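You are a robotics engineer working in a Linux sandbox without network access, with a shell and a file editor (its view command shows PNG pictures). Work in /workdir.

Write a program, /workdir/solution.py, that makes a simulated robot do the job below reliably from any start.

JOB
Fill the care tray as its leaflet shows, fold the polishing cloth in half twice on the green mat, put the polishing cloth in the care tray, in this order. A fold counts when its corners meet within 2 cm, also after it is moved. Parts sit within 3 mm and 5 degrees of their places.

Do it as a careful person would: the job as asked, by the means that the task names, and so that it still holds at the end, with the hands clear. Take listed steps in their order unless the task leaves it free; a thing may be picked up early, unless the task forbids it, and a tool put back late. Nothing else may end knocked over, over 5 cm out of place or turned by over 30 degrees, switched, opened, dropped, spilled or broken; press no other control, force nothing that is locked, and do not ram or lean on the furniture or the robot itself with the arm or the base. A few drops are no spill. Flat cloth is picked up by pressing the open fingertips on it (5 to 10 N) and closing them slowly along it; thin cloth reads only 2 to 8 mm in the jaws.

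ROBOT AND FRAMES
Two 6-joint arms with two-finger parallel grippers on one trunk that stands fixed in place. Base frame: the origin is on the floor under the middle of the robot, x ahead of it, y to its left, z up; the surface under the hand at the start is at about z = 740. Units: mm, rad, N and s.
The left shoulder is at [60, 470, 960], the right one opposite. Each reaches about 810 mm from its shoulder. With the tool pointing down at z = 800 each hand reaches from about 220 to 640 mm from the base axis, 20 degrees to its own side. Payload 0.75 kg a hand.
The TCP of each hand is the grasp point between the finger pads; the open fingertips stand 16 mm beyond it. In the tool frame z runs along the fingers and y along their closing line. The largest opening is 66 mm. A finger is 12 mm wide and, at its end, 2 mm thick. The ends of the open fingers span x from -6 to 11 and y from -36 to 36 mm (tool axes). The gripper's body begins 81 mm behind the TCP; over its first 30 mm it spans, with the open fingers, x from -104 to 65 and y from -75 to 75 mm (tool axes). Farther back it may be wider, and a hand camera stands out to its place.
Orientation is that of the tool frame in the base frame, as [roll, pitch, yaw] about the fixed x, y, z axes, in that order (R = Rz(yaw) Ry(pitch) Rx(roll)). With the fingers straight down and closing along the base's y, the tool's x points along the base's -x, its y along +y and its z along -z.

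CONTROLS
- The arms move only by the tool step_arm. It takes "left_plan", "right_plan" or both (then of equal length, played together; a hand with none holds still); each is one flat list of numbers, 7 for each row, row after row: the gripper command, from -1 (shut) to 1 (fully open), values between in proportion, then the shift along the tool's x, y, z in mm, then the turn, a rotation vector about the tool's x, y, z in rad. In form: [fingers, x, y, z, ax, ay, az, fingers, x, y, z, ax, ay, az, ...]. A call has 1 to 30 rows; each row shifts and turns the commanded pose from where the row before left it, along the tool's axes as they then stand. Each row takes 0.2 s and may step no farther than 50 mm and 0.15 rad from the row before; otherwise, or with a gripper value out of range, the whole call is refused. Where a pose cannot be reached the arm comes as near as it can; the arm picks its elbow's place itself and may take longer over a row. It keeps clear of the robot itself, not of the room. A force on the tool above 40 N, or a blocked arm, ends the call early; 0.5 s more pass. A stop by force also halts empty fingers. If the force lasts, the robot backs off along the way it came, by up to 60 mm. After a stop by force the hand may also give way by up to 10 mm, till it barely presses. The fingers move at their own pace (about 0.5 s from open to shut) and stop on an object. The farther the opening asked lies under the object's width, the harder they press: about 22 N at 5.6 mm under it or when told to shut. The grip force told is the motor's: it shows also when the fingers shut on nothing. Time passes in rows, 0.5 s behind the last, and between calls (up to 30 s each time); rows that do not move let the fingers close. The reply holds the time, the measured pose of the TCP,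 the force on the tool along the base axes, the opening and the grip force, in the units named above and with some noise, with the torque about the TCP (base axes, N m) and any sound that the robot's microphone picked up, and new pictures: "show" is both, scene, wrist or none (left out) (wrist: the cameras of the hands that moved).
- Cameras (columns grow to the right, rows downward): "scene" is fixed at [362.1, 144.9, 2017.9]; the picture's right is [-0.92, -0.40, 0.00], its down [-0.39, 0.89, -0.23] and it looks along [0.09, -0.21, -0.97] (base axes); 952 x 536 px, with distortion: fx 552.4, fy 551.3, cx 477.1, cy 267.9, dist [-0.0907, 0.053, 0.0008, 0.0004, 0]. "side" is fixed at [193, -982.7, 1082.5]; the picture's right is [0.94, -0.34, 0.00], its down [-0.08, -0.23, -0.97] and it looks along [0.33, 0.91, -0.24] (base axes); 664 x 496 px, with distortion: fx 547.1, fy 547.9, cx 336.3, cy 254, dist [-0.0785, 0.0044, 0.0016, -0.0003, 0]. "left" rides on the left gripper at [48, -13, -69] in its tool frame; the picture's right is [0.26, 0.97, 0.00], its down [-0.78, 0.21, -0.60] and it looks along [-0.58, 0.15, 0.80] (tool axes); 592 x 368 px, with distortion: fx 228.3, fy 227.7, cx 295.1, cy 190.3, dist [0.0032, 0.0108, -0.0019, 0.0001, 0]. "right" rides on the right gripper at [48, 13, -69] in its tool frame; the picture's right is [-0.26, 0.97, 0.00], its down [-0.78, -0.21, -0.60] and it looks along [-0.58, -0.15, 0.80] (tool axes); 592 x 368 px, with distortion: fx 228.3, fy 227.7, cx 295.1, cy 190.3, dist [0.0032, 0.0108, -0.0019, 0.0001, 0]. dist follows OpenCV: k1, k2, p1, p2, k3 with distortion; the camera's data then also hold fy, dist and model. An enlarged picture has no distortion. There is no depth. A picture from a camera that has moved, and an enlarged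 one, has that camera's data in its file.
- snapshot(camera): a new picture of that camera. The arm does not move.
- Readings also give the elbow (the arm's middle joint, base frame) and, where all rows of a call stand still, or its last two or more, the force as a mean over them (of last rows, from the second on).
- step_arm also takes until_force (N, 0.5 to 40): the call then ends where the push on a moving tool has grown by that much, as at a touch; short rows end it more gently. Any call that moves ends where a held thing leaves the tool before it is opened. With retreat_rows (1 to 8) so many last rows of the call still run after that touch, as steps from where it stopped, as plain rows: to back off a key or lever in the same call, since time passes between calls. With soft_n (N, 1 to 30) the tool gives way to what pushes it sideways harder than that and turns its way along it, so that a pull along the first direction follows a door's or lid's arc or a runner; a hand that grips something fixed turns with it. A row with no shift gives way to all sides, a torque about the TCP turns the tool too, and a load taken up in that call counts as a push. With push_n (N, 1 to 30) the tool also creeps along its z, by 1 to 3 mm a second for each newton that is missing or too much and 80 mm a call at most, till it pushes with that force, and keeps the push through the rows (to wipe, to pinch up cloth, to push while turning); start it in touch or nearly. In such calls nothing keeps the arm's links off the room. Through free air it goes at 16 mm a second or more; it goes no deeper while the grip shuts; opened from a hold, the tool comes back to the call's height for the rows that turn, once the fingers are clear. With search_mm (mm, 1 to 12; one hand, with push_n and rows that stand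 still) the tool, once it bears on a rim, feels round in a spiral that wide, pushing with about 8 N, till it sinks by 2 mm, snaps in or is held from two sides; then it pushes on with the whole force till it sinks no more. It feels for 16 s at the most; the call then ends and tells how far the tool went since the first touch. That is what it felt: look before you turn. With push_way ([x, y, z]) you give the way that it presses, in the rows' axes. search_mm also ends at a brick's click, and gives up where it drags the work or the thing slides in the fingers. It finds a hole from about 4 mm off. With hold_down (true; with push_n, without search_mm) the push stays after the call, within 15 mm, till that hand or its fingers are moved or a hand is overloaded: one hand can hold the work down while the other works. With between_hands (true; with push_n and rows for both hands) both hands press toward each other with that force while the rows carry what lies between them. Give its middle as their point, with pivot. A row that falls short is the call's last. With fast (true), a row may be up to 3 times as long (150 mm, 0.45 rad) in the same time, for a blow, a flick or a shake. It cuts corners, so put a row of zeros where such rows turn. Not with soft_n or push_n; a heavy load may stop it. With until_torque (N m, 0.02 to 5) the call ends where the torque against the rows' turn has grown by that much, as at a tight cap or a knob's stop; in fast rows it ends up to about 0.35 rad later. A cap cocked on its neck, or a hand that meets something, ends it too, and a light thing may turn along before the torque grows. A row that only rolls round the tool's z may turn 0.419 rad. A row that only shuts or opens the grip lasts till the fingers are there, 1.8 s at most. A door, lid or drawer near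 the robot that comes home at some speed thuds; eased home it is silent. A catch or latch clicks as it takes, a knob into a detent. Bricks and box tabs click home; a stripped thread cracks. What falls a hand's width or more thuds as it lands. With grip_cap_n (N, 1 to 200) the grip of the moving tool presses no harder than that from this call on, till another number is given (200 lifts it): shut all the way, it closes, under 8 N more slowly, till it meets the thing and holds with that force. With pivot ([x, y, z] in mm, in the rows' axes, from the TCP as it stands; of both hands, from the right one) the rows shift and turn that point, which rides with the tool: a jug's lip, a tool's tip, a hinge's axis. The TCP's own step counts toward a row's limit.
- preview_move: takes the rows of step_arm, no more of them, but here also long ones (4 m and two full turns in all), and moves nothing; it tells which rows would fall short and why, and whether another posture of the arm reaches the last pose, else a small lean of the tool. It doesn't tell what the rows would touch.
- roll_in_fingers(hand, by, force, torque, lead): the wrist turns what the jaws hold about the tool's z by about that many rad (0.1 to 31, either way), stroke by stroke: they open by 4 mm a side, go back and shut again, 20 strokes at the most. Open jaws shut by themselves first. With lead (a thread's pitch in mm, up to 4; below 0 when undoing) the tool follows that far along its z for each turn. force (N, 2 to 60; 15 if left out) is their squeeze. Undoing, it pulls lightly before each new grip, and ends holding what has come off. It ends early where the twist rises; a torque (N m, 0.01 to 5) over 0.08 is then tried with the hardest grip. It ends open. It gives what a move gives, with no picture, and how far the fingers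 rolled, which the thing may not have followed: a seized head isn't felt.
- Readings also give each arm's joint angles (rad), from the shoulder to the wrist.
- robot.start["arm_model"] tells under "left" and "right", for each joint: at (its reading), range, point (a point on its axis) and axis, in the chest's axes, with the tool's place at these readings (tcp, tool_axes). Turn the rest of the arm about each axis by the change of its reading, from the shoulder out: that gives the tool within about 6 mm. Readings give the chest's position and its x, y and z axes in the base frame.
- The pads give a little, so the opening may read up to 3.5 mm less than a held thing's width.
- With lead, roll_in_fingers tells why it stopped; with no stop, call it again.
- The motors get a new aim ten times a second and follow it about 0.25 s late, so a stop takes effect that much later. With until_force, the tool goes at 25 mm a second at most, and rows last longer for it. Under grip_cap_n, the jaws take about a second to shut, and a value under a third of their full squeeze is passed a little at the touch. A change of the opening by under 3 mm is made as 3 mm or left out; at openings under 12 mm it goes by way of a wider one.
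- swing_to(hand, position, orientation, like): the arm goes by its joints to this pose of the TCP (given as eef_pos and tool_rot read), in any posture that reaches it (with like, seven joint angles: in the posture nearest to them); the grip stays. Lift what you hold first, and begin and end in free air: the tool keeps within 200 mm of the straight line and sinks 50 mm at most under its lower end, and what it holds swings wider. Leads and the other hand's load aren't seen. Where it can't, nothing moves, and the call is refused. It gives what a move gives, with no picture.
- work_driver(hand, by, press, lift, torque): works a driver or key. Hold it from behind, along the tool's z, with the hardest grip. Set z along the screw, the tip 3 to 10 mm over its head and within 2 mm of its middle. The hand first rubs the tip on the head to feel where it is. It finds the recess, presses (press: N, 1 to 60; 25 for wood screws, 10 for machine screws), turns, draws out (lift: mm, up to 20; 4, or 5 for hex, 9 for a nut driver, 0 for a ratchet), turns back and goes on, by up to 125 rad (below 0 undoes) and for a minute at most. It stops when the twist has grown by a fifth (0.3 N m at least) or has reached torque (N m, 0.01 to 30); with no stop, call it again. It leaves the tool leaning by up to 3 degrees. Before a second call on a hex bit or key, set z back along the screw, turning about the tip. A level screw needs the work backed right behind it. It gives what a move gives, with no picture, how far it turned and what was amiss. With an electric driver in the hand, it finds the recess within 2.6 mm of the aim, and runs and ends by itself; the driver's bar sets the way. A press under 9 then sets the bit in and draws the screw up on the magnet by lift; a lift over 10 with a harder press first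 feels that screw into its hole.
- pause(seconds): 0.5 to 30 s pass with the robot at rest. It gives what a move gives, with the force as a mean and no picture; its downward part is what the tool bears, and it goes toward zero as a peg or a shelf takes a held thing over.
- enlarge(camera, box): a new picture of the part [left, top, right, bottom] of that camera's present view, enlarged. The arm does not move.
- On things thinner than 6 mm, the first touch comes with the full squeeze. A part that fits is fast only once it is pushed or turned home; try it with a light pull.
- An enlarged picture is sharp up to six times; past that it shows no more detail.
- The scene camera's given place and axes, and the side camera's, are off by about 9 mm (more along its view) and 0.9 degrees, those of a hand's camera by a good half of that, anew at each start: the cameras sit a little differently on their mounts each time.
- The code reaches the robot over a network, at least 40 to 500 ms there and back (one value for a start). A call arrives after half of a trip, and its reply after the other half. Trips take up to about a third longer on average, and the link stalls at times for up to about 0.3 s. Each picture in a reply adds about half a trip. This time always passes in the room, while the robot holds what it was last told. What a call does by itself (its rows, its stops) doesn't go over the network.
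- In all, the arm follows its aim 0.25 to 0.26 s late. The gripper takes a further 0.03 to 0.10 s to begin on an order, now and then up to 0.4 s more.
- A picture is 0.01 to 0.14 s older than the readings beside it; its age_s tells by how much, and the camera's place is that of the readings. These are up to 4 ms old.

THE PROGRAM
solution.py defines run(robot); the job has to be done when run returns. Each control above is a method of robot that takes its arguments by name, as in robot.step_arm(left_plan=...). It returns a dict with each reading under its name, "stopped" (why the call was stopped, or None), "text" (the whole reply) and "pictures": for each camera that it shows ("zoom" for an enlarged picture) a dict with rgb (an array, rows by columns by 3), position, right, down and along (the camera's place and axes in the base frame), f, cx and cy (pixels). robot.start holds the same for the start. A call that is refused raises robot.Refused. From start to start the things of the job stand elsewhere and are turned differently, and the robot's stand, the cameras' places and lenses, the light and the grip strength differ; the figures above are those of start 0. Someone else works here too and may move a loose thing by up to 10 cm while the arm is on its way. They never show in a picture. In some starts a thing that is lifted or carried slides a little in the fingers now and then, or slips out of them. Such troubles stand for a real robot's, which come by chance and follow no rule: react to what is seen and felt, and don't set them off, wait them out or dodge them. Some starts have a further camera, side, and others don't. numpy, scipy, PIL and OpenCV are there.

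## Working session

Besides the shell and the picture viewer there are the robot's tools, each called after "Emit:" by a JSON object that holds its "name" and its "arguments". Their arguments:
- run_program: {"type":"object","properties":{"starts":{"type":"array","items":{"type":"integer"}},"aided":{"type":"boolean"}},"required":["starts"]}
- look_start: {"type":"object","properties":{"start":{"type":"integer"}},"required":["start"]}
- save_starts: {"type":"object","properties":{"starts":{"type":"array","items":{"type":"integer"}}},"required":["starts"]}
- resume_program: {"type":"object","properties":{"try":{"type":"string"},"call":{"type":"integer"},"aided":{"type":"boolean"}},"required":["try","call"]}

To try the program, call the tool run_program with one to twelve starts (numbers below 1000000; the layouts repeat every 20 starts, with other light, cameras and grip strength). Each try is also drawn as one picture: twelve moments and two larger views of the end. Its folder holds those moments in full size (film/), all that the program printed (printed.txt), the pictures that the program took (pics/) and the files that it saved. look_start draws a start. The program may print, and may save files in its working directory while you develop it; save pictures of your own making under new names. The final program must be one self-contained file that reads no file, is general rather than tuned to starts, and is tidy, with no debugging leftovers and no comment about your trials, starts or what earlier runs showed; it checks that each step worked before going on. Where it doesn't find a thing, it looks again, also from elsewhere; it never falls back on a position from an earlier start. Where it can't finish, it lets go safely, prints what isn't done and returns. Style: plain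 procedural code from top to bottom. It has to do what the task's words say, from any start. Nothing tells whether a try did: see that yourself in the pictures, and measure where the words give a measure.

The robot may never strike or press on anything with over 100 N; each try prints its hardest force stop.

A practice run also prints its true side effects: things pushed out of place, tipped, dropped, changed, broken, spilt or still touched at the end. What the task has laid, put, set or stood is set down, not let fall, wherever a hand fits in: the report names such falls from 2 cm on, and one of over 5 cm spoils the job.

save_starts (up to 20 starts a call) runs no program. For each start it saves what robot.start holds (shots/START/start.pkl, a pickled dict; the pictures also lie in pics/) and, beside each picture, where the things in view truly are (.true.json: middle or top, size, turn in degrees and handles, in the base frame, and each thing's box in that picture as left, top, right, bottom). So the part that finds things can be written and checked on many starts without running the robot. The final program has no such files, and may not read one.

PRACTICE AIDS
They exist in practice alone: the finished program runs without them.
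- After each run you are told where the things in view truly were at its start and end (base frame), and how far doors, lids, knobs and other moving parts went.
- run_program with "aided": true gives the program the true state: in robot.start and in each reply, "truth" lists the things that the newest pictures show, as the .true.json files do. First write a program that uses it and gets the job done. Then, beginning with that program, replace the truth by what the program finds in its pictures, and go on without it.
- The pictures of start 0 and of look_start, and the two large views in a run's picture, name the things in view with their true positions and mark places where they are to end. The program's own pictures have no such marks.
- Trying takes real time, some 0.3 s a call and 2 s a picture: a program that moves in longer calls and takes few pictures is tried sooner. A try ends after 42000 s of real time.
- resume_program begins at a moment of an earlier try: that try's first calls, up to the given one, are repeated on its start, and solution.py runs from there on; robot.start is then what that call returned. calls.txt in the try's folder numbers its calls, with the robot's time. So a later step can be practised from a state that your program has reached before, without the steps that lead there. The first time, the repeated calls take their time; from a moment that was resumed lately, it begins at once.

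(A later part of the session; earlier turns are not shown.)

```bash
cd /workdir && ls && wc -l s*.py && cat s6_cloth.py
```

```text
__pycache__
a1.py
a2.py
a3.py
a4.py
a5.py
a6.py
a7.py
bak
bak104
bak105
bak106
bak108
build.sh
c1.py
c10.py
c11.py
c2.py
c3.py
c4.py
c5.py
c6.py
c7.py
c8.py
c9.py
cand_107.py
cx.py
d1.py
d10.py
d11.py
d12.py
d13.py
d14.py
d15.py
d16.py
d17.py
d18.py
d19.py
d2.py
d20.py
d21.py
d22.py
d23.py
d24.py
d25.py
d26.py
d27.py
d28.py
d29.py
d3.py
d30.py
d31.py
d32.py
d33.py
d34.py
d35.py
d36.py
d37.py
d38.py
d39.py
d4.py
d40.py
d41.py
d42.py
d43.py
d44.py
d45.py
d46.py
d47.py
d48.py
d49.py
d5.py
d50.py
d51.py
d52.py
d53.py
d54.py
d55.py
d56.py
d57.py
d58.py
d59.py
d6.py
d60.py
d61.py
d62.py
d63.py
d64.py
d65.py
d66.py
d67.py
d68.py
d7.py
d70.py
d71.py
d72.py
d73.py
d74.py
d75.py
d76.py
d77.py
d78.py
d79.py
d8.py
d80.py
d81.py
d82.py
d83.py
d84.py
d85.py
d86.py
d87.py
d88.py
d89.py
d9.py
d90.py
d91.py
d92.py
d93.py
d94.py
d95.py
d96.py
d97.py
d98.py
dbf.py
dd.py
dd2.py
devhook.py
dh.py
dv.py
e1.py
e2.py
e3.py
ed.py
eq.py
eq2.py
eqc.py
exp_common.py
ff.py
final.py
good_103.py
last.sh
mkck.py
montage.py
nn.sh
old_drag.txt
old_s4_096.txt
old_s5_078.txt
old_s5_096.txt
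old_s6_055.txt
old_s6_058.txt
old_s6_062.txt
old_s6_068.txt
old_s6_069_drape.txt
old_s6_073.txt
old_s6_078.txt
old_s6_084.txt
old_s6_085.txt
old_s6_096.txt
p1.py
p2.py
p3.py
pics
q1.py
q10.py
q11.py
q12.py
q13.py
q14.py
q15.py
q16.py
q17.py
q18.py
q18full.py
q19.py
q19full.py
q2.py
q20.py
q20full.py
q21.py
q21full.py
q22.py
q23.py
q24.py
q25.py
q26.py
q27.py
q28.py
q29.py
q3.py
q4.py
q5.py
q6.py
q7.py
q8.py
q9.py
r1.py
r2.py
replay.py
rr.sh
runs
s0_head.py
s1_arm.py
s2_eye.py
s3_survey.py
s4_parts_eye.py
s5_parts.py
s6_cloth.py
s7_run.py
shots
side.sh
solution.py
ss.sh
start0
sv.sh
t1.py
t2.py
t3.py
t4.py
t88.sh
tt.sh
v
variant.txt
zz.sh
   157 s0_head.py
   221 s1_arm.py
   293 s2_eye.py
   163 s3_survey.py
   272 s4_parts_eye.py
   513 s5_parts.py
   501 s6_cloth.py
    44 s7_run.py
  2321 solution.py
  4485 total
# ---------------------------------------------------------------- seeing the cloth

def cloth_points(w, view, middle, half, step):
    """The points of a level grid that the cloth covers in this picture."""
    grid = ground_grid(middle, half, step, bench_z(w) + CLOTH_TOP)
    patch = ndimage.binary_opening(is_cloth(w, view, grid), np.ones((3, 3)))
    return grid[ndimage.binary_fill_holes(largest_patch(ndimage.binary_closing(patch, iterations=round(5 / step))))]


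def cloth_outline(w, middle, half):
    """The cloth within this part of the bench: its corners (near left, near right, far right, far left) and points."""
    view = look(w, "scene", ground_grid(middle, half, 20, middle[2]).reshape(-1, 3))
    points = cloth_points(w, view, middle, half, 0.7)
    if len(points) < 3000:
        raise Setback("the cloth was not found")
    yaw = wrap(np.radians(cv2.minAreaRect(points[:, :2].astype(np.float32))[2]), np.pi / 2)
    corners = np.array([points[(points @ heading(yaw + np.radians(angle))).argmax()] for angle in (135, -135, -45, 45)])
    note('   cloth', carry(np.linalg.inv(mat_pose(w)), corners)[:, :2].round().astype(int).tolist(), 'area', round(len(points) * 0.49 / 100))
    return corners, points


def see_cloth(w):
    """Find the whole cloth, with both hands out of the way."""
    for hand in HANDS:
        park(w, hand)
    points = cloth_points(w, look(w, "scene"), mat_pose(w)[:3, 3], (350, 600), 3)
    if len(points) < 300:
        raise Setback("the cloth was not found")
    return cloth_outline(w, (points.min(0) + points.max(0)) / 2, np.ptp(points, axis=0)[:2] / 2 + 25)


def cloth_shape(w, corners, points):
    """How far the work on the cloth has come, going by its outline."""
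    share = len(points) * 0.7 ** 2 / CLOTH_SIZE ** 2
    width = np.linalg.norm(corners[[0, 2]] - corners[[1, 3]], axis=1).mean() / CLOTH_SIZE
    depth = np.linalg.norm(corners[[0, 2]] - corners[[3, 1]], axis=1).mean() / CLOTH_SIZE
    in_tray = carry(np.linalg.inv(tray_pose(w)), points)
    if share > 0.8:
        return "flat"
    if 0.4 < share < 0.6 and width > 0.88 and depth < 0.62:
        return "folded once"
    if 0.18 < share < 0.34 and max(width, depth) < 0.65:
        inside = (np.abs(in_tray[:, :2]) < np.add(TRAY_HALF, 3)).all(1) & (in_tray[:, 0] > INSERT_END - 10)
        return "in the tray" if inside.mean() > 0.97 else "folded twice"
    return "rumpled"


def check_unmoved(w, points):
    """Make sure that no cloth shows outside the place where it was seen."""
    grid = ground_grid((points.min(0) + points.max(0)) / 2, np.ptp(points, axis=0)[:2] / 2 + 50, 2, points[0, 2])
    view = look(w, "scene", grid[::10, ::10].reshape(-1, 3))
    yellow = grid[ndimage.binary_opening(is_cloth(w, view, grid), np.ones((3, 3)))]
    outside = (cKDTree(points[::7]).query(yellow)[0] > 7).sum() * 2 ** 2
    note('   outside', outside)
    if outside > 600:
        raise Setback("the cloth has been moved")


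def on_outline(points, spot, inward):
    """This spot, moved along `inward` onto the mat at the cloth's outermost edge."""
    near = points[np.abs((points - spot) @ np.cross(UP, inward)) < 10]
    return spot + inward * ((near - spot) @ inward).min() + UP * (MAT_TOP - CLOTH_TOP)


def leftward_of(w, corners):
    """The way across the twice folded cloth from its open side: as it was folded, unless it has been turned since."""
    seen = unit(corners[[0, 3]].mean(0) - corners[[1, 2]].mean(0))
    return w.leftward if seen @ w.leftward > 0.995 else seen


def open_corner(w, corners, points, inward):
    """A frame on the mat at the cloth's far right corner, with x pointing away along its right edge and y inward."""
    far, near = np.cross(inward, UP), points[np.linalg.norm(points - corners[2], axis=1) < 45]
    place = far * (near @ far).max() + inward * (near @ inward).min() + UP * (bench_z(w) + MAT_TOP)
    return frame(place, np.c_[far, inward, UP])


def read_layers(w, view, corner):
    """Seen from outside, each layer's hem is a step from dark to bright, and the top layer's is the innermost.

    Returns the top layer's corner, and how far inward the next hem lies, both from the outermost corner."""
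    local = ground_grid((-18, 20), (32, 36), 0.25, 5)
    xs, ys, grid = local[:, 0, 0], local[0, :, 1], carry(corner, local)
    cloth = largest_patch(ndimage.binary_opening(is_cloth(w, view, grid), iterations=4))
    shade = np.nan_to_num(colours_at(view, grid)[..., :2].mean(-1))
    sharp, soft = (ndimage.gaussian_filter(shade, (4, width), order=(0, 1)) for width in (1.6, 8))
    labels, _ = ndimage.label((sharp - soft > 0.01) & ndimage.binary_dilation(cloth, iterations=5))
    lengths = np.array([0] + [np.ptp(xs[rows]) for rows, _ in ndimage.find_objects(labels)])
    hems = lengths[labels] > 12
    innermost = np.where(hems, ys, -99).max(1)
    end = np.argmax(np.r_[(np.diff(innermost) < -2) & (xs[1:] > -30), True]) - 4
    if innermost[end] == -99 or cloth[-1].any() or cloth[:, 0].any():
        raise Setback("the cloth's corner is not where it was")
    outermost = np.array([xs[cloth.any(1)].max(), ys[cloth[xs > -25].any(0)].min()])
    second = ys[hems[end - 20] & (ys < innermost[end - 20] - 3.5)].max(initial=outermost[1])
    return (xs[end], innermost[end] - 2.7) - outermost, max(0, second - 1.5 - outermost[1])


# ---------------------------------------------------------------- gripping the cloth

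def can_follow(w, hand, poses, gap):
    """Whether the arm can pass through these poses with the hand's body clear of everything."""
    points = hand_points(gap)
    body = points[points[:, 2] < -20]
    steps = [(start, difference(end, start)) for start, end in zip(poses, poses[1:])]
    way = [nudged(start, step * share) for start, step in steps
           for share in np.linspace(0, 1, 2 + int(np.linalg.norm(step[:3]) / 15))]
    return (within_reach(w, hand, poses[0]) and all(reach_to_spare(w, hand, pose, True) > 12 for pose in way)
            and all(room_around(w, carry(pose, body)) > 7 for pose in way[::2]))


def pressing(w, hand, force):
    """The options for pressing down, and a little toward the shoulder, or the soft arm would skid outward."""
    pose = true_pose(w, hand)
    way = unit(-UP - 0.45 * heading(bearing(pose[:3, 3] - w.arms[hand].shoulder))) @ pose[:3, :3]
    return dict(push_n=force, push_way=[float(value) for value in way])


def hover(w, hand, pose, opening):
    w.arms[hand].gap, above = opening, shifted(pose, UP * 18)
    if np.linalg.norm(difference(above, true_pose(w, hand))[:3]) > 8:
        travel(w, hand, above)


def land(w, hand, pose):
    """Bring the hovering fingertips down on this pose till they touch, and again if they are off it."""
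    aim = pose
    for attempt in range(4):
        if attempt:
            glide(w, {hand: [shifted(true_pose(w, hand), UP * 35), shifted(aim, UP * 18)]}, 8)
        glide(w, {hand: [shifted(aim, UP * 7)]}, 4)
        glide(w, {hand: [shifted(aim, -UP * 5)]}, 3, until_force=4)
        miss = (true_pose(w, hand) - pose)[:3, 3] * [1, 1, 0]
        note('   land', hand, (miss @ pose[:3, :2]).round(1))
        if (np.abs(miss @ pose[:3, :2]) < (3.5, 2.2)).all():
            return
        aim = shifted(aim, -0.6 * miss)


def shut_on_cloth(w, hand, thinnest, thickest, force):
    """Ease the push, so that the fingers can slide, and shut them fully. Returns whether they hold the cloth."""
    arm = w.arms[hand]
    note('   closed', w.reading[hand + "_finger_gap"], round(w.reading[hand + '_finger_force']))
    waiting = w.reading[hand + "_finger_gap"] * (w.reading[hand + "_finger_force"] < 5)
    set_gap(w, {hand: [waiting] * 3 + [0, 0]}, **pressing(w, hand, force))
    if w.reading[hand + "_finger_force"] < 15 or w.reading[hand + "_finger_gap"] > thickest:
        note('   weak', w.reading[hand + "_finger_gap"], w.reading[hand + "_finger_force"])
        set_gap(w, {hand: [w.reading[hand + "_finger_gap"] + 4.5, 0, 0]})
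    note('   shut', w.reading[hand + "_finger_gap"], round(w.reading[hand + '_finger_force']))
    if not thinnest < w.reading[hand + "_finger_gap"] < thickest:
        set_gap(w, {hand: [30, 30]})
        return False
    arm.load, arm.trail = w.reading[hand + "_finger_gap"], [true_pose(w, hand)]
    return True


def pinch(w, hand, pose):
    """Press the open fingertips on flat cloth and close them slowly along it."""
    for opening in PINCH_OPENINGS:
        hover(w, hand, pose, opening)
        land(w, hand, pose)
        gaps = [*closing(opening, 10.5), 0, 0]
        play(w, {hand: [true_pose(w, hand)] * len(gaps)}, {hand: gaps}, **pressing(w, hand, 9.0))
        if shut_on_cloth(w, hand, 1.2, 5.5, 1.0):
            return
    raise Setback(f"the {hand} hand did not get the cloth")


def fingertips(w, hand, inward):
    """The outer and the inner fingertip."""
    tips = carry(true_pose(w, hand), [(0, side * w.reading[hand + "_finger_gap"] / 2, 0) for side in (1, -1)])
    return tips[np.argsort(tips @ inward)]


def rocked(pin, inward, axes, gap, climb):
    """The pose with the inner fingertip at `pin`, and by `climb` higher than the outer one."""
    tilt = turn(np.cross(inward, UP) * np.arcsin(climb / gap))
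    return frame(pin - tilt @ inward * gap / 2, tilt @ axes)


def closing(first, last):
    """Openings from the first to the last, in steps that the gripper does not leave out."""
    return np.linspace(first, last, 1 + int((first - last) / 3.3))


def rock(w, hand, inward, floor, steps, force):
    """While pressing, close toward the inner fingertip, with the outer one at the height `floor`.

    A step gives the opening, how much higher the inner tip is, and how far it is aimed inward.
    Returns the height at which the outer tip ends."""
    outer, inner = fingertips(w, hand, inward)
    level = turn(np.cross(UP, inward) * np.arcsin(unit(inner - outer)[2])) @ true_pose(w, hand)[:3, :3]
    track = [rocked(np.r_[inner[:2], floor + climb] + inward * ahead, inward, level, gap, climb)
             for gap, climb, ahead in steps]
    play(w, {hand: track}, {hand: [gap for gap, _, _ in steps]}, **pressing(w, hand, force))
    return fingertips(w, hand, inward)[0, 2]


def sweep_steps(first, thick, slack):
    """The openings of a sweep, and how much higher the inner fingertip is at each: it comes off toward the end."""
    gaps = closing(first, 14.6)
    return list(zip(gaps, thick + np.interp(gaps, (14.6, 18, 25), (2.5, 0.9 + slack, slack))))


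def sweep_two(w, hand, inward, floor, thick):
    """Sweep in short calls. Each makes up for the tilt that friction has left out, so that the pin stays firm."""
    steps = [(gap, climb, 0) for gap, climb in sweep_steps(SCOOP_DEPTHS[2], thick, -0.2)]
    rock(w, hand, inward, floor, [(SCOOP_DEPTHS[2], TIP_CLEAR, 0)] + steps[:1] * 3, 9.0)
    for last, step in zip(steps, steps[1:]):
        rock(w, hand, inward, floor, [last, step, step], 9.0)
        note('   step', round(step[0]), (fingertips(w, hand, inward) @ inward).round(1), np.diff(fingertips(w, hand, inward)[:, 2]).round(1), round(step[1], 1))


def sweep_four(w, hand, inward, floor, thick, lack):
    """Set the pin by `lack` farther in, and sweep in one call, aimed inward against the thick stack's push."""
    steps = sweep_steps(SCOOP_DEPTHS[4] + 2 * lack, thick, 0.4)
    steps = [(steps[0][0], TIP_CLEAR)] + steps[:1] * 2 + steps + steps[-1:]
    aims = lack + np.clip(1.5 * np.arange(len(steps)) - 4.5, 0, 3)
    rock(w, hand, inward, floor, [(*step, aim) for step, aim in zip(steps, aims)], 9.0)


def scoop_pose(edge, inward, axes, layers, opening):
    """The pose in which a scoop at this point of the lowest layer's edge begins, with the inner fingertip down."""
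    pin = edge + inward * (SCOOP_DEPTHS[layers] + 3.5) + UP * LAYER * layers
    return rocked(pin, inward, axes, opening, LAYER * layers - 2.5)


def scoop(w, hand, points, edge, inward, axes, layers, opening):
    """Take all layers at their edge, and lift it a little.

    The inner fingertip feels how thick they are. The outer one slides along the mat up to them.
    Then the inner one pins them, so that they rise into a ridge, and comes off before the fingers shut on that."""
    hover(w, hand, scoop_pose(edge, inward, axes, layers, opening), opening)
    check_unmoved(w, points)
    land(w, hand, scoop_pose(edge, inward, axes, layers, opening))
    _where = lambda tag: note('  ', tag, ((fingertips(w, hand, inward) - edge) @ inward).round(1), (fingertips(w, hand, inward)[:, 2] - bench_z(w) - MAT_TOP).round(1), w.reading[hand + '_force'][2]) or _close(w, hand)
    set_gap(w, {hand: [opening] * 5}, **pressing(w, hand, 3.5))
    _where('felt')
    top, thick, depth = fingertips(w, hand, inward)[1, 2], LAYER * layers, SCOOP_DEPTHS[layers]
    floor = rock(w, hand, inward, top - thick, [(gap, TIP_CLEAR, 0) for gap in [*closing(opening, depth), depth]], 3.5)
    thick = np.clip(top - floor, 0.6 * thick, 1.6 * thick)
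    _where(f'jog {top - floor:.1f}')
    if layers == 2:
        sweep_two(w, hand, inward, floor, thick)
    else:
        lack = np.clip(depth - (fingertips(w, hand, inward)[1] - edge) @ inward, -5, 4)
        sweep_four(w, hand, inward, floor, thick, lack if abs(lack) > 1.5 else 0)
    _where('swept')
    thinnest, push = {2: (1.2, 2.5), 4: (3.25, 1.0)}[layers]
    if not shut_on_cloth(w, hand, thinnest, 8.6, push):
        raise Setback(f"the {hand} hand did not get the cloth")
    _close(w, hand)
    glide(w, {hand: [shifted(true_pose(w, hand), UP * 15 + inward * 4)]}, 8)
    note('   lifted', w.reading[hand + '_finger_gap'], round(w.reading[hand + '_finger_force']))
    if w.reading[hand + "_finger_gap"] < thinnest:
        raise Setback(f"a layer of the cloth slid out of the {hand} hand")


def release(w, paths, opening):
    """Open the fingers only a little, so that the layers stay, and take them away through these poses."""
    set_gap(w, {hand: np.linspace(opening / 2.7, opening, 4) for hand in paths})
    glide(w, paths, 12)


def put_cloth_back(w):
    """Each hand that still holds the cloth goes back the way that it came, and lets go."""
    holders = [hand for hand in HANDS if w.arms[hand].load and not w.arms[hand].holds]
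    if holders:
        trails = {hand: w.arms[hand].trail for hand in holders}
        count = min(len(trail) for trail in trails.values())
        ways = {hand: trail[::-1][:count - 1] + [shifted(trail[0], UP * 5)] for hand, trail in trails.items()}
        try:
            glide(w, ways, 12)
        finally:
            release(w, {hand: [true_pose(w, hand) @ frame(UP * -40)] for hand in holders}, 26)


# ---------------------------------------------------------------- folding

def first_way(w, hand, grip, half, offset):
    """The price of the least leaning poses by which a hand takes its end of the middle line to the front, and these."""
    side = SIDE[hand]
    for price, first, last in sorted((abs(first - 20) + abs(last - 20) + abs(first - last), first, last)
                                     for first in range(16, 45, 4) for last in range(4, 29, 4)):
        poses = [grip @ frame(0, turn([0, -np.radians(first), 0]))]
        for x, z, tilt, slack in FIRST_FOLD:
            lean = np.radians(np.interp(x, (-60, 10), (last, first)))
            axes = turn([0, -np.radians(tilt), 0]) @ hand_axes(-side * np.pi / 2, lean)
            poses.append(mat_pose(w) @ frame(offset + (x, side * (half - slack), z), axes))
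        poses.insert(-1, poses[-2] @ frame(UP * -35))
        if can_follow(w, hand, poses, 30):
            return price, poses
    return np.inf, None


def plan_first_fold(w, corners):
    """Each hand's poses for the first fold, placed so that the later steps are within reach too."""
    middles = {"left": corners[[0, 3]].mean(0), "right": corners[[1, 2]].mean(0)}
    across, leftward = unit(middles["left"] - middles["right"]), mat_pose(w)[:3, 1]
    size = np.linalg.norm(corners[[0, 1]] - corners[[3, 2]], axis=1).mean()
    grips = {hand: frame(middles[hand] - side * PINCH_INSET * across, hand_axes(bearing(-side * across)))
             for hand, side in SIDE.items()}
    best = (np.inf, None)
    for shift in (10, 20, 0, -10, -20):
        offset = np.array([max(-10, NEAREST_CREASE - w.state[0] - FIRST_FOLD[-2][0]), shift, 0])
        middle = carry(mat_pose(w), offset + (FIRST_FOLD[-2][0] + 56, 0, MAT_TOP))
        later = second_way(w, middle + leftward * CLOTH_SIZE / 2, -leftward, CLOTH_SIZE)[0]
        later += 2 * np.degrees(stowing_way(w, middle - leftward * CLOTH_SIZE / 2, leftward, 0, SCOOP_OPENING)[0])
        if later < best[0]:
            ways = {hand: first_way(w, hand, grips[hand], size / 2 - PINCH_INSET + 5, offset) for hand in HANDS}
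            price = later + sum(price for price, _ in ways.values()) + abs(shift - 14) / 2
            note('   plan', offset, round(later, 1), [price for price, _ in ways.values()])
            best = min(best, (price, {hand: poses for hand, (_, poses) in ways.items()}), key=lambda plan: plan[0])
    if best[1] is None:
        raise Stuck("the cloth is out of reach")
    return best[1]


def fold_first(w, corners, points):
    """Pinch both ends of the middle line, lift till the halves hang together, and lay them down toward the robot."""
    ways = plan_first_fold(w, corners)
    for hand in HANDS:
        hover(w, hand, ways[hand][0], PINCH_OPENINGS[0])
    check_unmoved(w, points)
    for hand in HANDS:
        pinch(w, hand, ways[hand][0])
    glide(w, {hand: [shifted(true_pose(w, hand), UP * 90), ways[hand][1]] for hand in HANDS}, 15)
    note('   hang', np.linalg.norm((true_pose(w, 'left') - true_pose(w, 'right'))[:3, 3]).round(1), [w.reading[h + k] for h in HANDS for k in ('_finger_gap', '_finger_force')])
    _hang(w)
    glide(w, {hand: ways[hand][1:6] for hand in HANDS}, 12)
    glide(w, {hand: ways[hand][6:7] for hand in HANDS})
    release(w, {hand: [true_pose(w, hand) @ frame(UP * -35), ways[hand][-1]] for hand in HANDS}, 22)


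def folding_poses(goal, inward, lean, tilt):
    """Poses that carry the gripped edge over to the point `goal` of the other one. The last two unroll the hem."""
    steps = [(243, 40, 0.15), (203, 78, 0.35), (153, 105, 0.55), (100, 72, 0.8), (50, 18, 1), (29, 38, 1), (14, 53, 1)]
    yaw = bearing(inward) + np.pi / 2
    return [frame(goal - back * inward + UP * z, hand_axes(yaw, *np.radians([lean, -tilt * share])))
            for back, z, share in steps]


def second_way(w, edge, inward, length):
    """The best way to fold this edge of the strip over: price, hand, lean, tilt, and how far to pull it back first."""
    choices = [("left", tilt, pull) for tilt in range(0, 37, 6) for pull in (0, 30, 60, 90)]
    choices += [("right", tilt, 0) for tilt in (-12, 0, 12)]
    ways = [(1.5 * lean + abs(tilt + 12) + pull / 10, hand, lean, tilt, pull)
            for lean in range(0, 31, 6) for hand, tilt, pull in choices]
    for price, hand, lean, tilt, pull in sorted(ways):
        axes, goal = hand_axes(bearing(inward) + np.pi / 2, np.radians(lean)), edge + (length - pull) * inward
        first = scoop_pose(edge, inward, axes, 2, SCOOP_OPENING)
        last = rocked(edge + inward * 40, inward, axes, 14.6, 4.5)
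        swept = carry(frame(edge - inward * pull + UP * 10, first[:3, :3]), [(x, 0, 0) for x in range(-80, 81, 20)])
        if pull and not (within_reach(w, "right", frame(goal, hand_axes(0.0))) and room_around(w, swept) > 10):
            continue
        if can_follow(w, hand, [first, last] + folding_poses(goal, inward, lean, tilt), 50):
            return price, hand, lean, tilt, pull
    return np.inf, None, 0, 0, 0


def fold_second(w, corners, points):
    """Scoop up the middle of the left edge, both layers, and carry it over to the right one."""
    inward = unit(corners[2] - corners[3])
    edge = on_outline(points, corners[[0, 3]].mean(0), inward)
    goal = on_outline(points, corners[[1, 2]].mean(0), -inward)
    _, hand, lean, tilt, pull = second_way(w, edge, inward, (goal - edge) @ inward)
    if hand is None:
        raise Stuck("the folded cloth is out of reach")
    note('fold 2:', hand, 'lean', lean, 'tilt', tilt, 'pull', pull, 'length', round((goal - edge) @ inward))
    scoop(w, hand, points, edge, inward, hand_axes(bearing(inward) + np.pi / 2, np.radians(lean)), 2, SCOOP_OPENING)
    thin = w.reading[hand + "_finger_gap"] < 3.6
    if thin and not w.scooped_again:
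        w.scooped_again = True
        raise Setback(f"the {hand} hand may hold only the upper layer")
    aside = (true_pose(w, hand)[:3, 3] - edge) @ np.cross(UP, inward)
    if pull:
        glide(w, {hand: [shifted(true_pose(w, hand), -inward * pull - UP * 3)]}, 10)
        corners, points = cloth_outline(w, goal - inward * (pull + 40), (100, 90))
        inward = unit((corners[[1, 2]].mean(0) + aside * np.cross(UP, inward) - true_pose(w, hand)[:3, 3]) * [1, 1, 0])
        before = goal  # DEV
        goal = on_outline(points, corners[[1, 2]].mean(0), -inward)
        note('   pulled', (goal - before).round(), 'yaw', np.degrees(bearing(inward)).round(1), 'taut', ((goal - true_pose(w, hand)[:3, 3]) @ inward).round(1)); _judge(w, 'FOLD1')
    w.lower_edge, w.leftward, w.overhang = goal, -inward, None
    poses = folding_poses(goal + aside * np.cross(UP, inward) - 10 * thin * inward, inward, lean, tilt)
    glide(w, {hand: poses[:-2]}, 12)
    note('   laid', (true_pose(w, hand) - poses[-3])[:3, 3].round(), w.reading[hand + '_finger_gap'])
    set_gap(w, {hand: np.linspace(12, 32, 4)})
    glide(w, {hand: poses[-2:]}, 12)


def leaning_to_reach(w, base, spot, yaw):
    """The least leaning pose in which the right hand reaches this spot of the frame `base`."""
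    for lean in np.radians(np.arange(0, 43, 6)):
        pose = base @ frame(spot, hand_axes(yaw, lean))
        if can_follow(w, "right", [pose, shifted(pose, UP * 30)], w.arms["right"].gap):
            return pose
    raise Setback("the cloth's corner is out of reach")


def drag(w, spot, shift, corner):
    """Slide the upper layers over the lower ones, under the shut fingertips of the right hand."""
    hand = "right"
    w.arms[hand].gap = 0.0
    pose = leaning_to_reach(w, corner, spot, 0)
    travel(w, hand, shifted(pose, UP * 22))
    glide(w, {hand: [shifted(pose, UP * 14)]}, 4)
    glide(w, {hand: [pose]}, 3, until_force=3)
    first = true_pose(w, hand)  # DEV
    goal, stroke = true_pose(w, hand)[:3, 3] + shift, shift + 4 * unit(shift) + 2 * corner[:3, 0]
    for _ in range(3):
        glide(w, {hand: [shifted(true_pose(w, hand), stroke)]}, 3, **pressing(w, hand, 2.0))
        note('   drawn', (shift @ corner[:3, :2]).round(), ((true_pose(w, hand) - first)[:3, 3] @ corner[:3, :3]).round(1), 'z', round(first[2, 3] - corner[2, 3], 1))
        stroke = (goal - true_pose(w, hand)[:3, 3]) * [1, 1, 0]
        if stroke @ unit(shift) < 2.5:
            break
    glide(w, {hand: [shifted(true_pose(w, hand), UP * 30)]}, 8)


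def square_cloth(w):
    """Look at the four corners from close by. If they lie apart, slide the upper two toward the lower two."""
    corners, points = see_cloth(w)
    if w.overhang is None:
        unmoved = np.linalg.norm(w.lower_edge + 75 * w.leftward - corners.mean(0)) < 25
        outermost = on_outline(points, w.lower_edge, w.leftward) if unmoved else w.lower_edge
        w.overhang = np.clip((w.lower_edge - outermost) @ w.leftward, -3, 30)
    overhang = max(0, w.overhang)
    for enough in (13, 16, 18, 20, np.inf):
        corner = open_corner(w, corners, points, leftward_of(w, corners))
        if enough > 13: _judge(w, f'FOLD2 sq{enough}')  # DEV
        w.arms["right"].gap = OPEN
        travel(w, "right", leaning_to_reach(w, corner, (-22, 15, 50), np.pi / 2))
        view = look(w, "right", carry(corner, [(x, y, z) for x in (-60, 14) for y in (-16, 56) for z in (0, 12)]))
        _keep_corner(w, view, corner, enough)
        top, second = read_layers(w, view, corner)
        short, beyond = top[1] - overhang, overhang - second
        apart = np.hypot(top[0], max(short, beyond + 4))
        shift = np.array([max(0, -8 - top[0]), min(1 + (beyond - short) / 2, np.inf if beyond > 12 else 0), 0])
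        note('   layers', top, round(second, 1), 'overhang', round(overhang, 1), 'shift', shift[:2].round(), 'apart', round(apart, 1))
        if apart < enough or np.linalg.norm(shift) < 3.5:
            break
        drag(w, (top[0] - 28, top[1] + 25, 0), corner[:3, :3] @ shift, corner)
        overhang = max(0, overhang - max(0, shift[1])) + max(0, -0.7 * shift[1] - second)
        w.overhang -= max(0, shift[1])
        corners, points = see_cloth(w)
    if apart > 20:
        print("The cloth's corners could not be brought within 2 cm of each other.")


def stowing_way(w, edge, inward, aside, opening):
    """The least lean with which the right hand can take the folded cloth to the bay, and its poses."""
    yaw = bearing(inward) - np.pi / 2
    lifts = [(45, 45, 12), (65, 100, 15), (60, 160, 15)]
    steps = [(55, 160, 15), (58, 112, 17), (26, 80, 20), (-12, 56, 22), (-46, 38, 22)]
    for lean in np.radians([0, 6, 12, 18, 24, 30, 38]):
        poses = [scoop_pose(edge, inward, hand_axes(yaw, lean), 4, opening)]
        poses += [frame(edge + along * inward + UP * z, hand_axes(yaw, lean, np.radians(tilt)))
                  for along, z, tilt in lifts]
        poses += [tray_pose(w) @ frame((BAY_MIDDLE + aside, y, TRAY_FLOOR + z), hand_axes(0, lean, np.radians(tilt)))
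                  for y, z, tilt in steps]
        if can_follow(w, "right", poses[:4], opening) and can_follow(w, "right", poses[3:], 32):
            return lean, poses
    return np.inf, None


def stow_cloth(w, corners, points):
    """Scoop up all four layers at their open side, let them hang over the bay and lay them down in it."""
    hand, inward = "right", leftward_of(w, corners)
    edge = on_outline(points, corners[[1, 2]].mean(0) + np.cross(inward, UP), inward) + w.overhang * inward
    opening, aside = min(OPEN, SCOOP_OPENING + max(0, w.overhang - 3)), (edge - corners.mean(0)) @ np.cross(inward, UP)
    see_tray(w)
    lean, poses = stowing_way(w, edge, inward, aside, opening)
    if poses is None:
        raise Stuck("the folded cloth is out of reach")
    note('carry: lean', np.degrees(lean).round(), 'overhang', round(w.overhang, 1))
    planned = tray_pose(w)
    scoop(w, hand, points, edge, inward, hand_axes(bearing(inward) - np.pi / 2, lean), 4, opening)
    glide(w, {hand: poses[1:4]}, 15)
    track_tray(w)
    note('   tray', difference(tray_pose(w), planned)[[0, 1, 5]] * [1, 1, 57])
    poses = [tray_pose(w) @ np.linalg.inv(planned) @ pose for pose in poses]
    glide(w, {hand: poses[4:5]}, 15)
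    note('   over', w.reading[hand + '_finger_gap'])
    glide(w, {hand: poses[5:]}, 10)
    release(w, {hand: [true_pose(w, hand) @ frame(UP * -60)]}, 32)


def change_cloth(w, work, before, after):
    """Do this work on the cloth, if it has the shape for it, and see what has come of it."""
    corners, points = see_cloth(w)
    if cloth_shape(w, corners, points) == before:
        try:
            work(w, corners, points)
        finally:
            put_cloth_back(w)
        corners, points = see_cloth(w)
    shape = cloth_shape(w, corners, points)
    _judge(w, {'folded once': 'FOLD1', 'folded twice': 'FOLD2', 'in the tray': 'BAY'}[after])
    if shape == before:
        raise Setback(f"the cloth is still {before}")
    if shape != after:
        raise Stuck(f"the cloth is {shape} instead of {after}")
```

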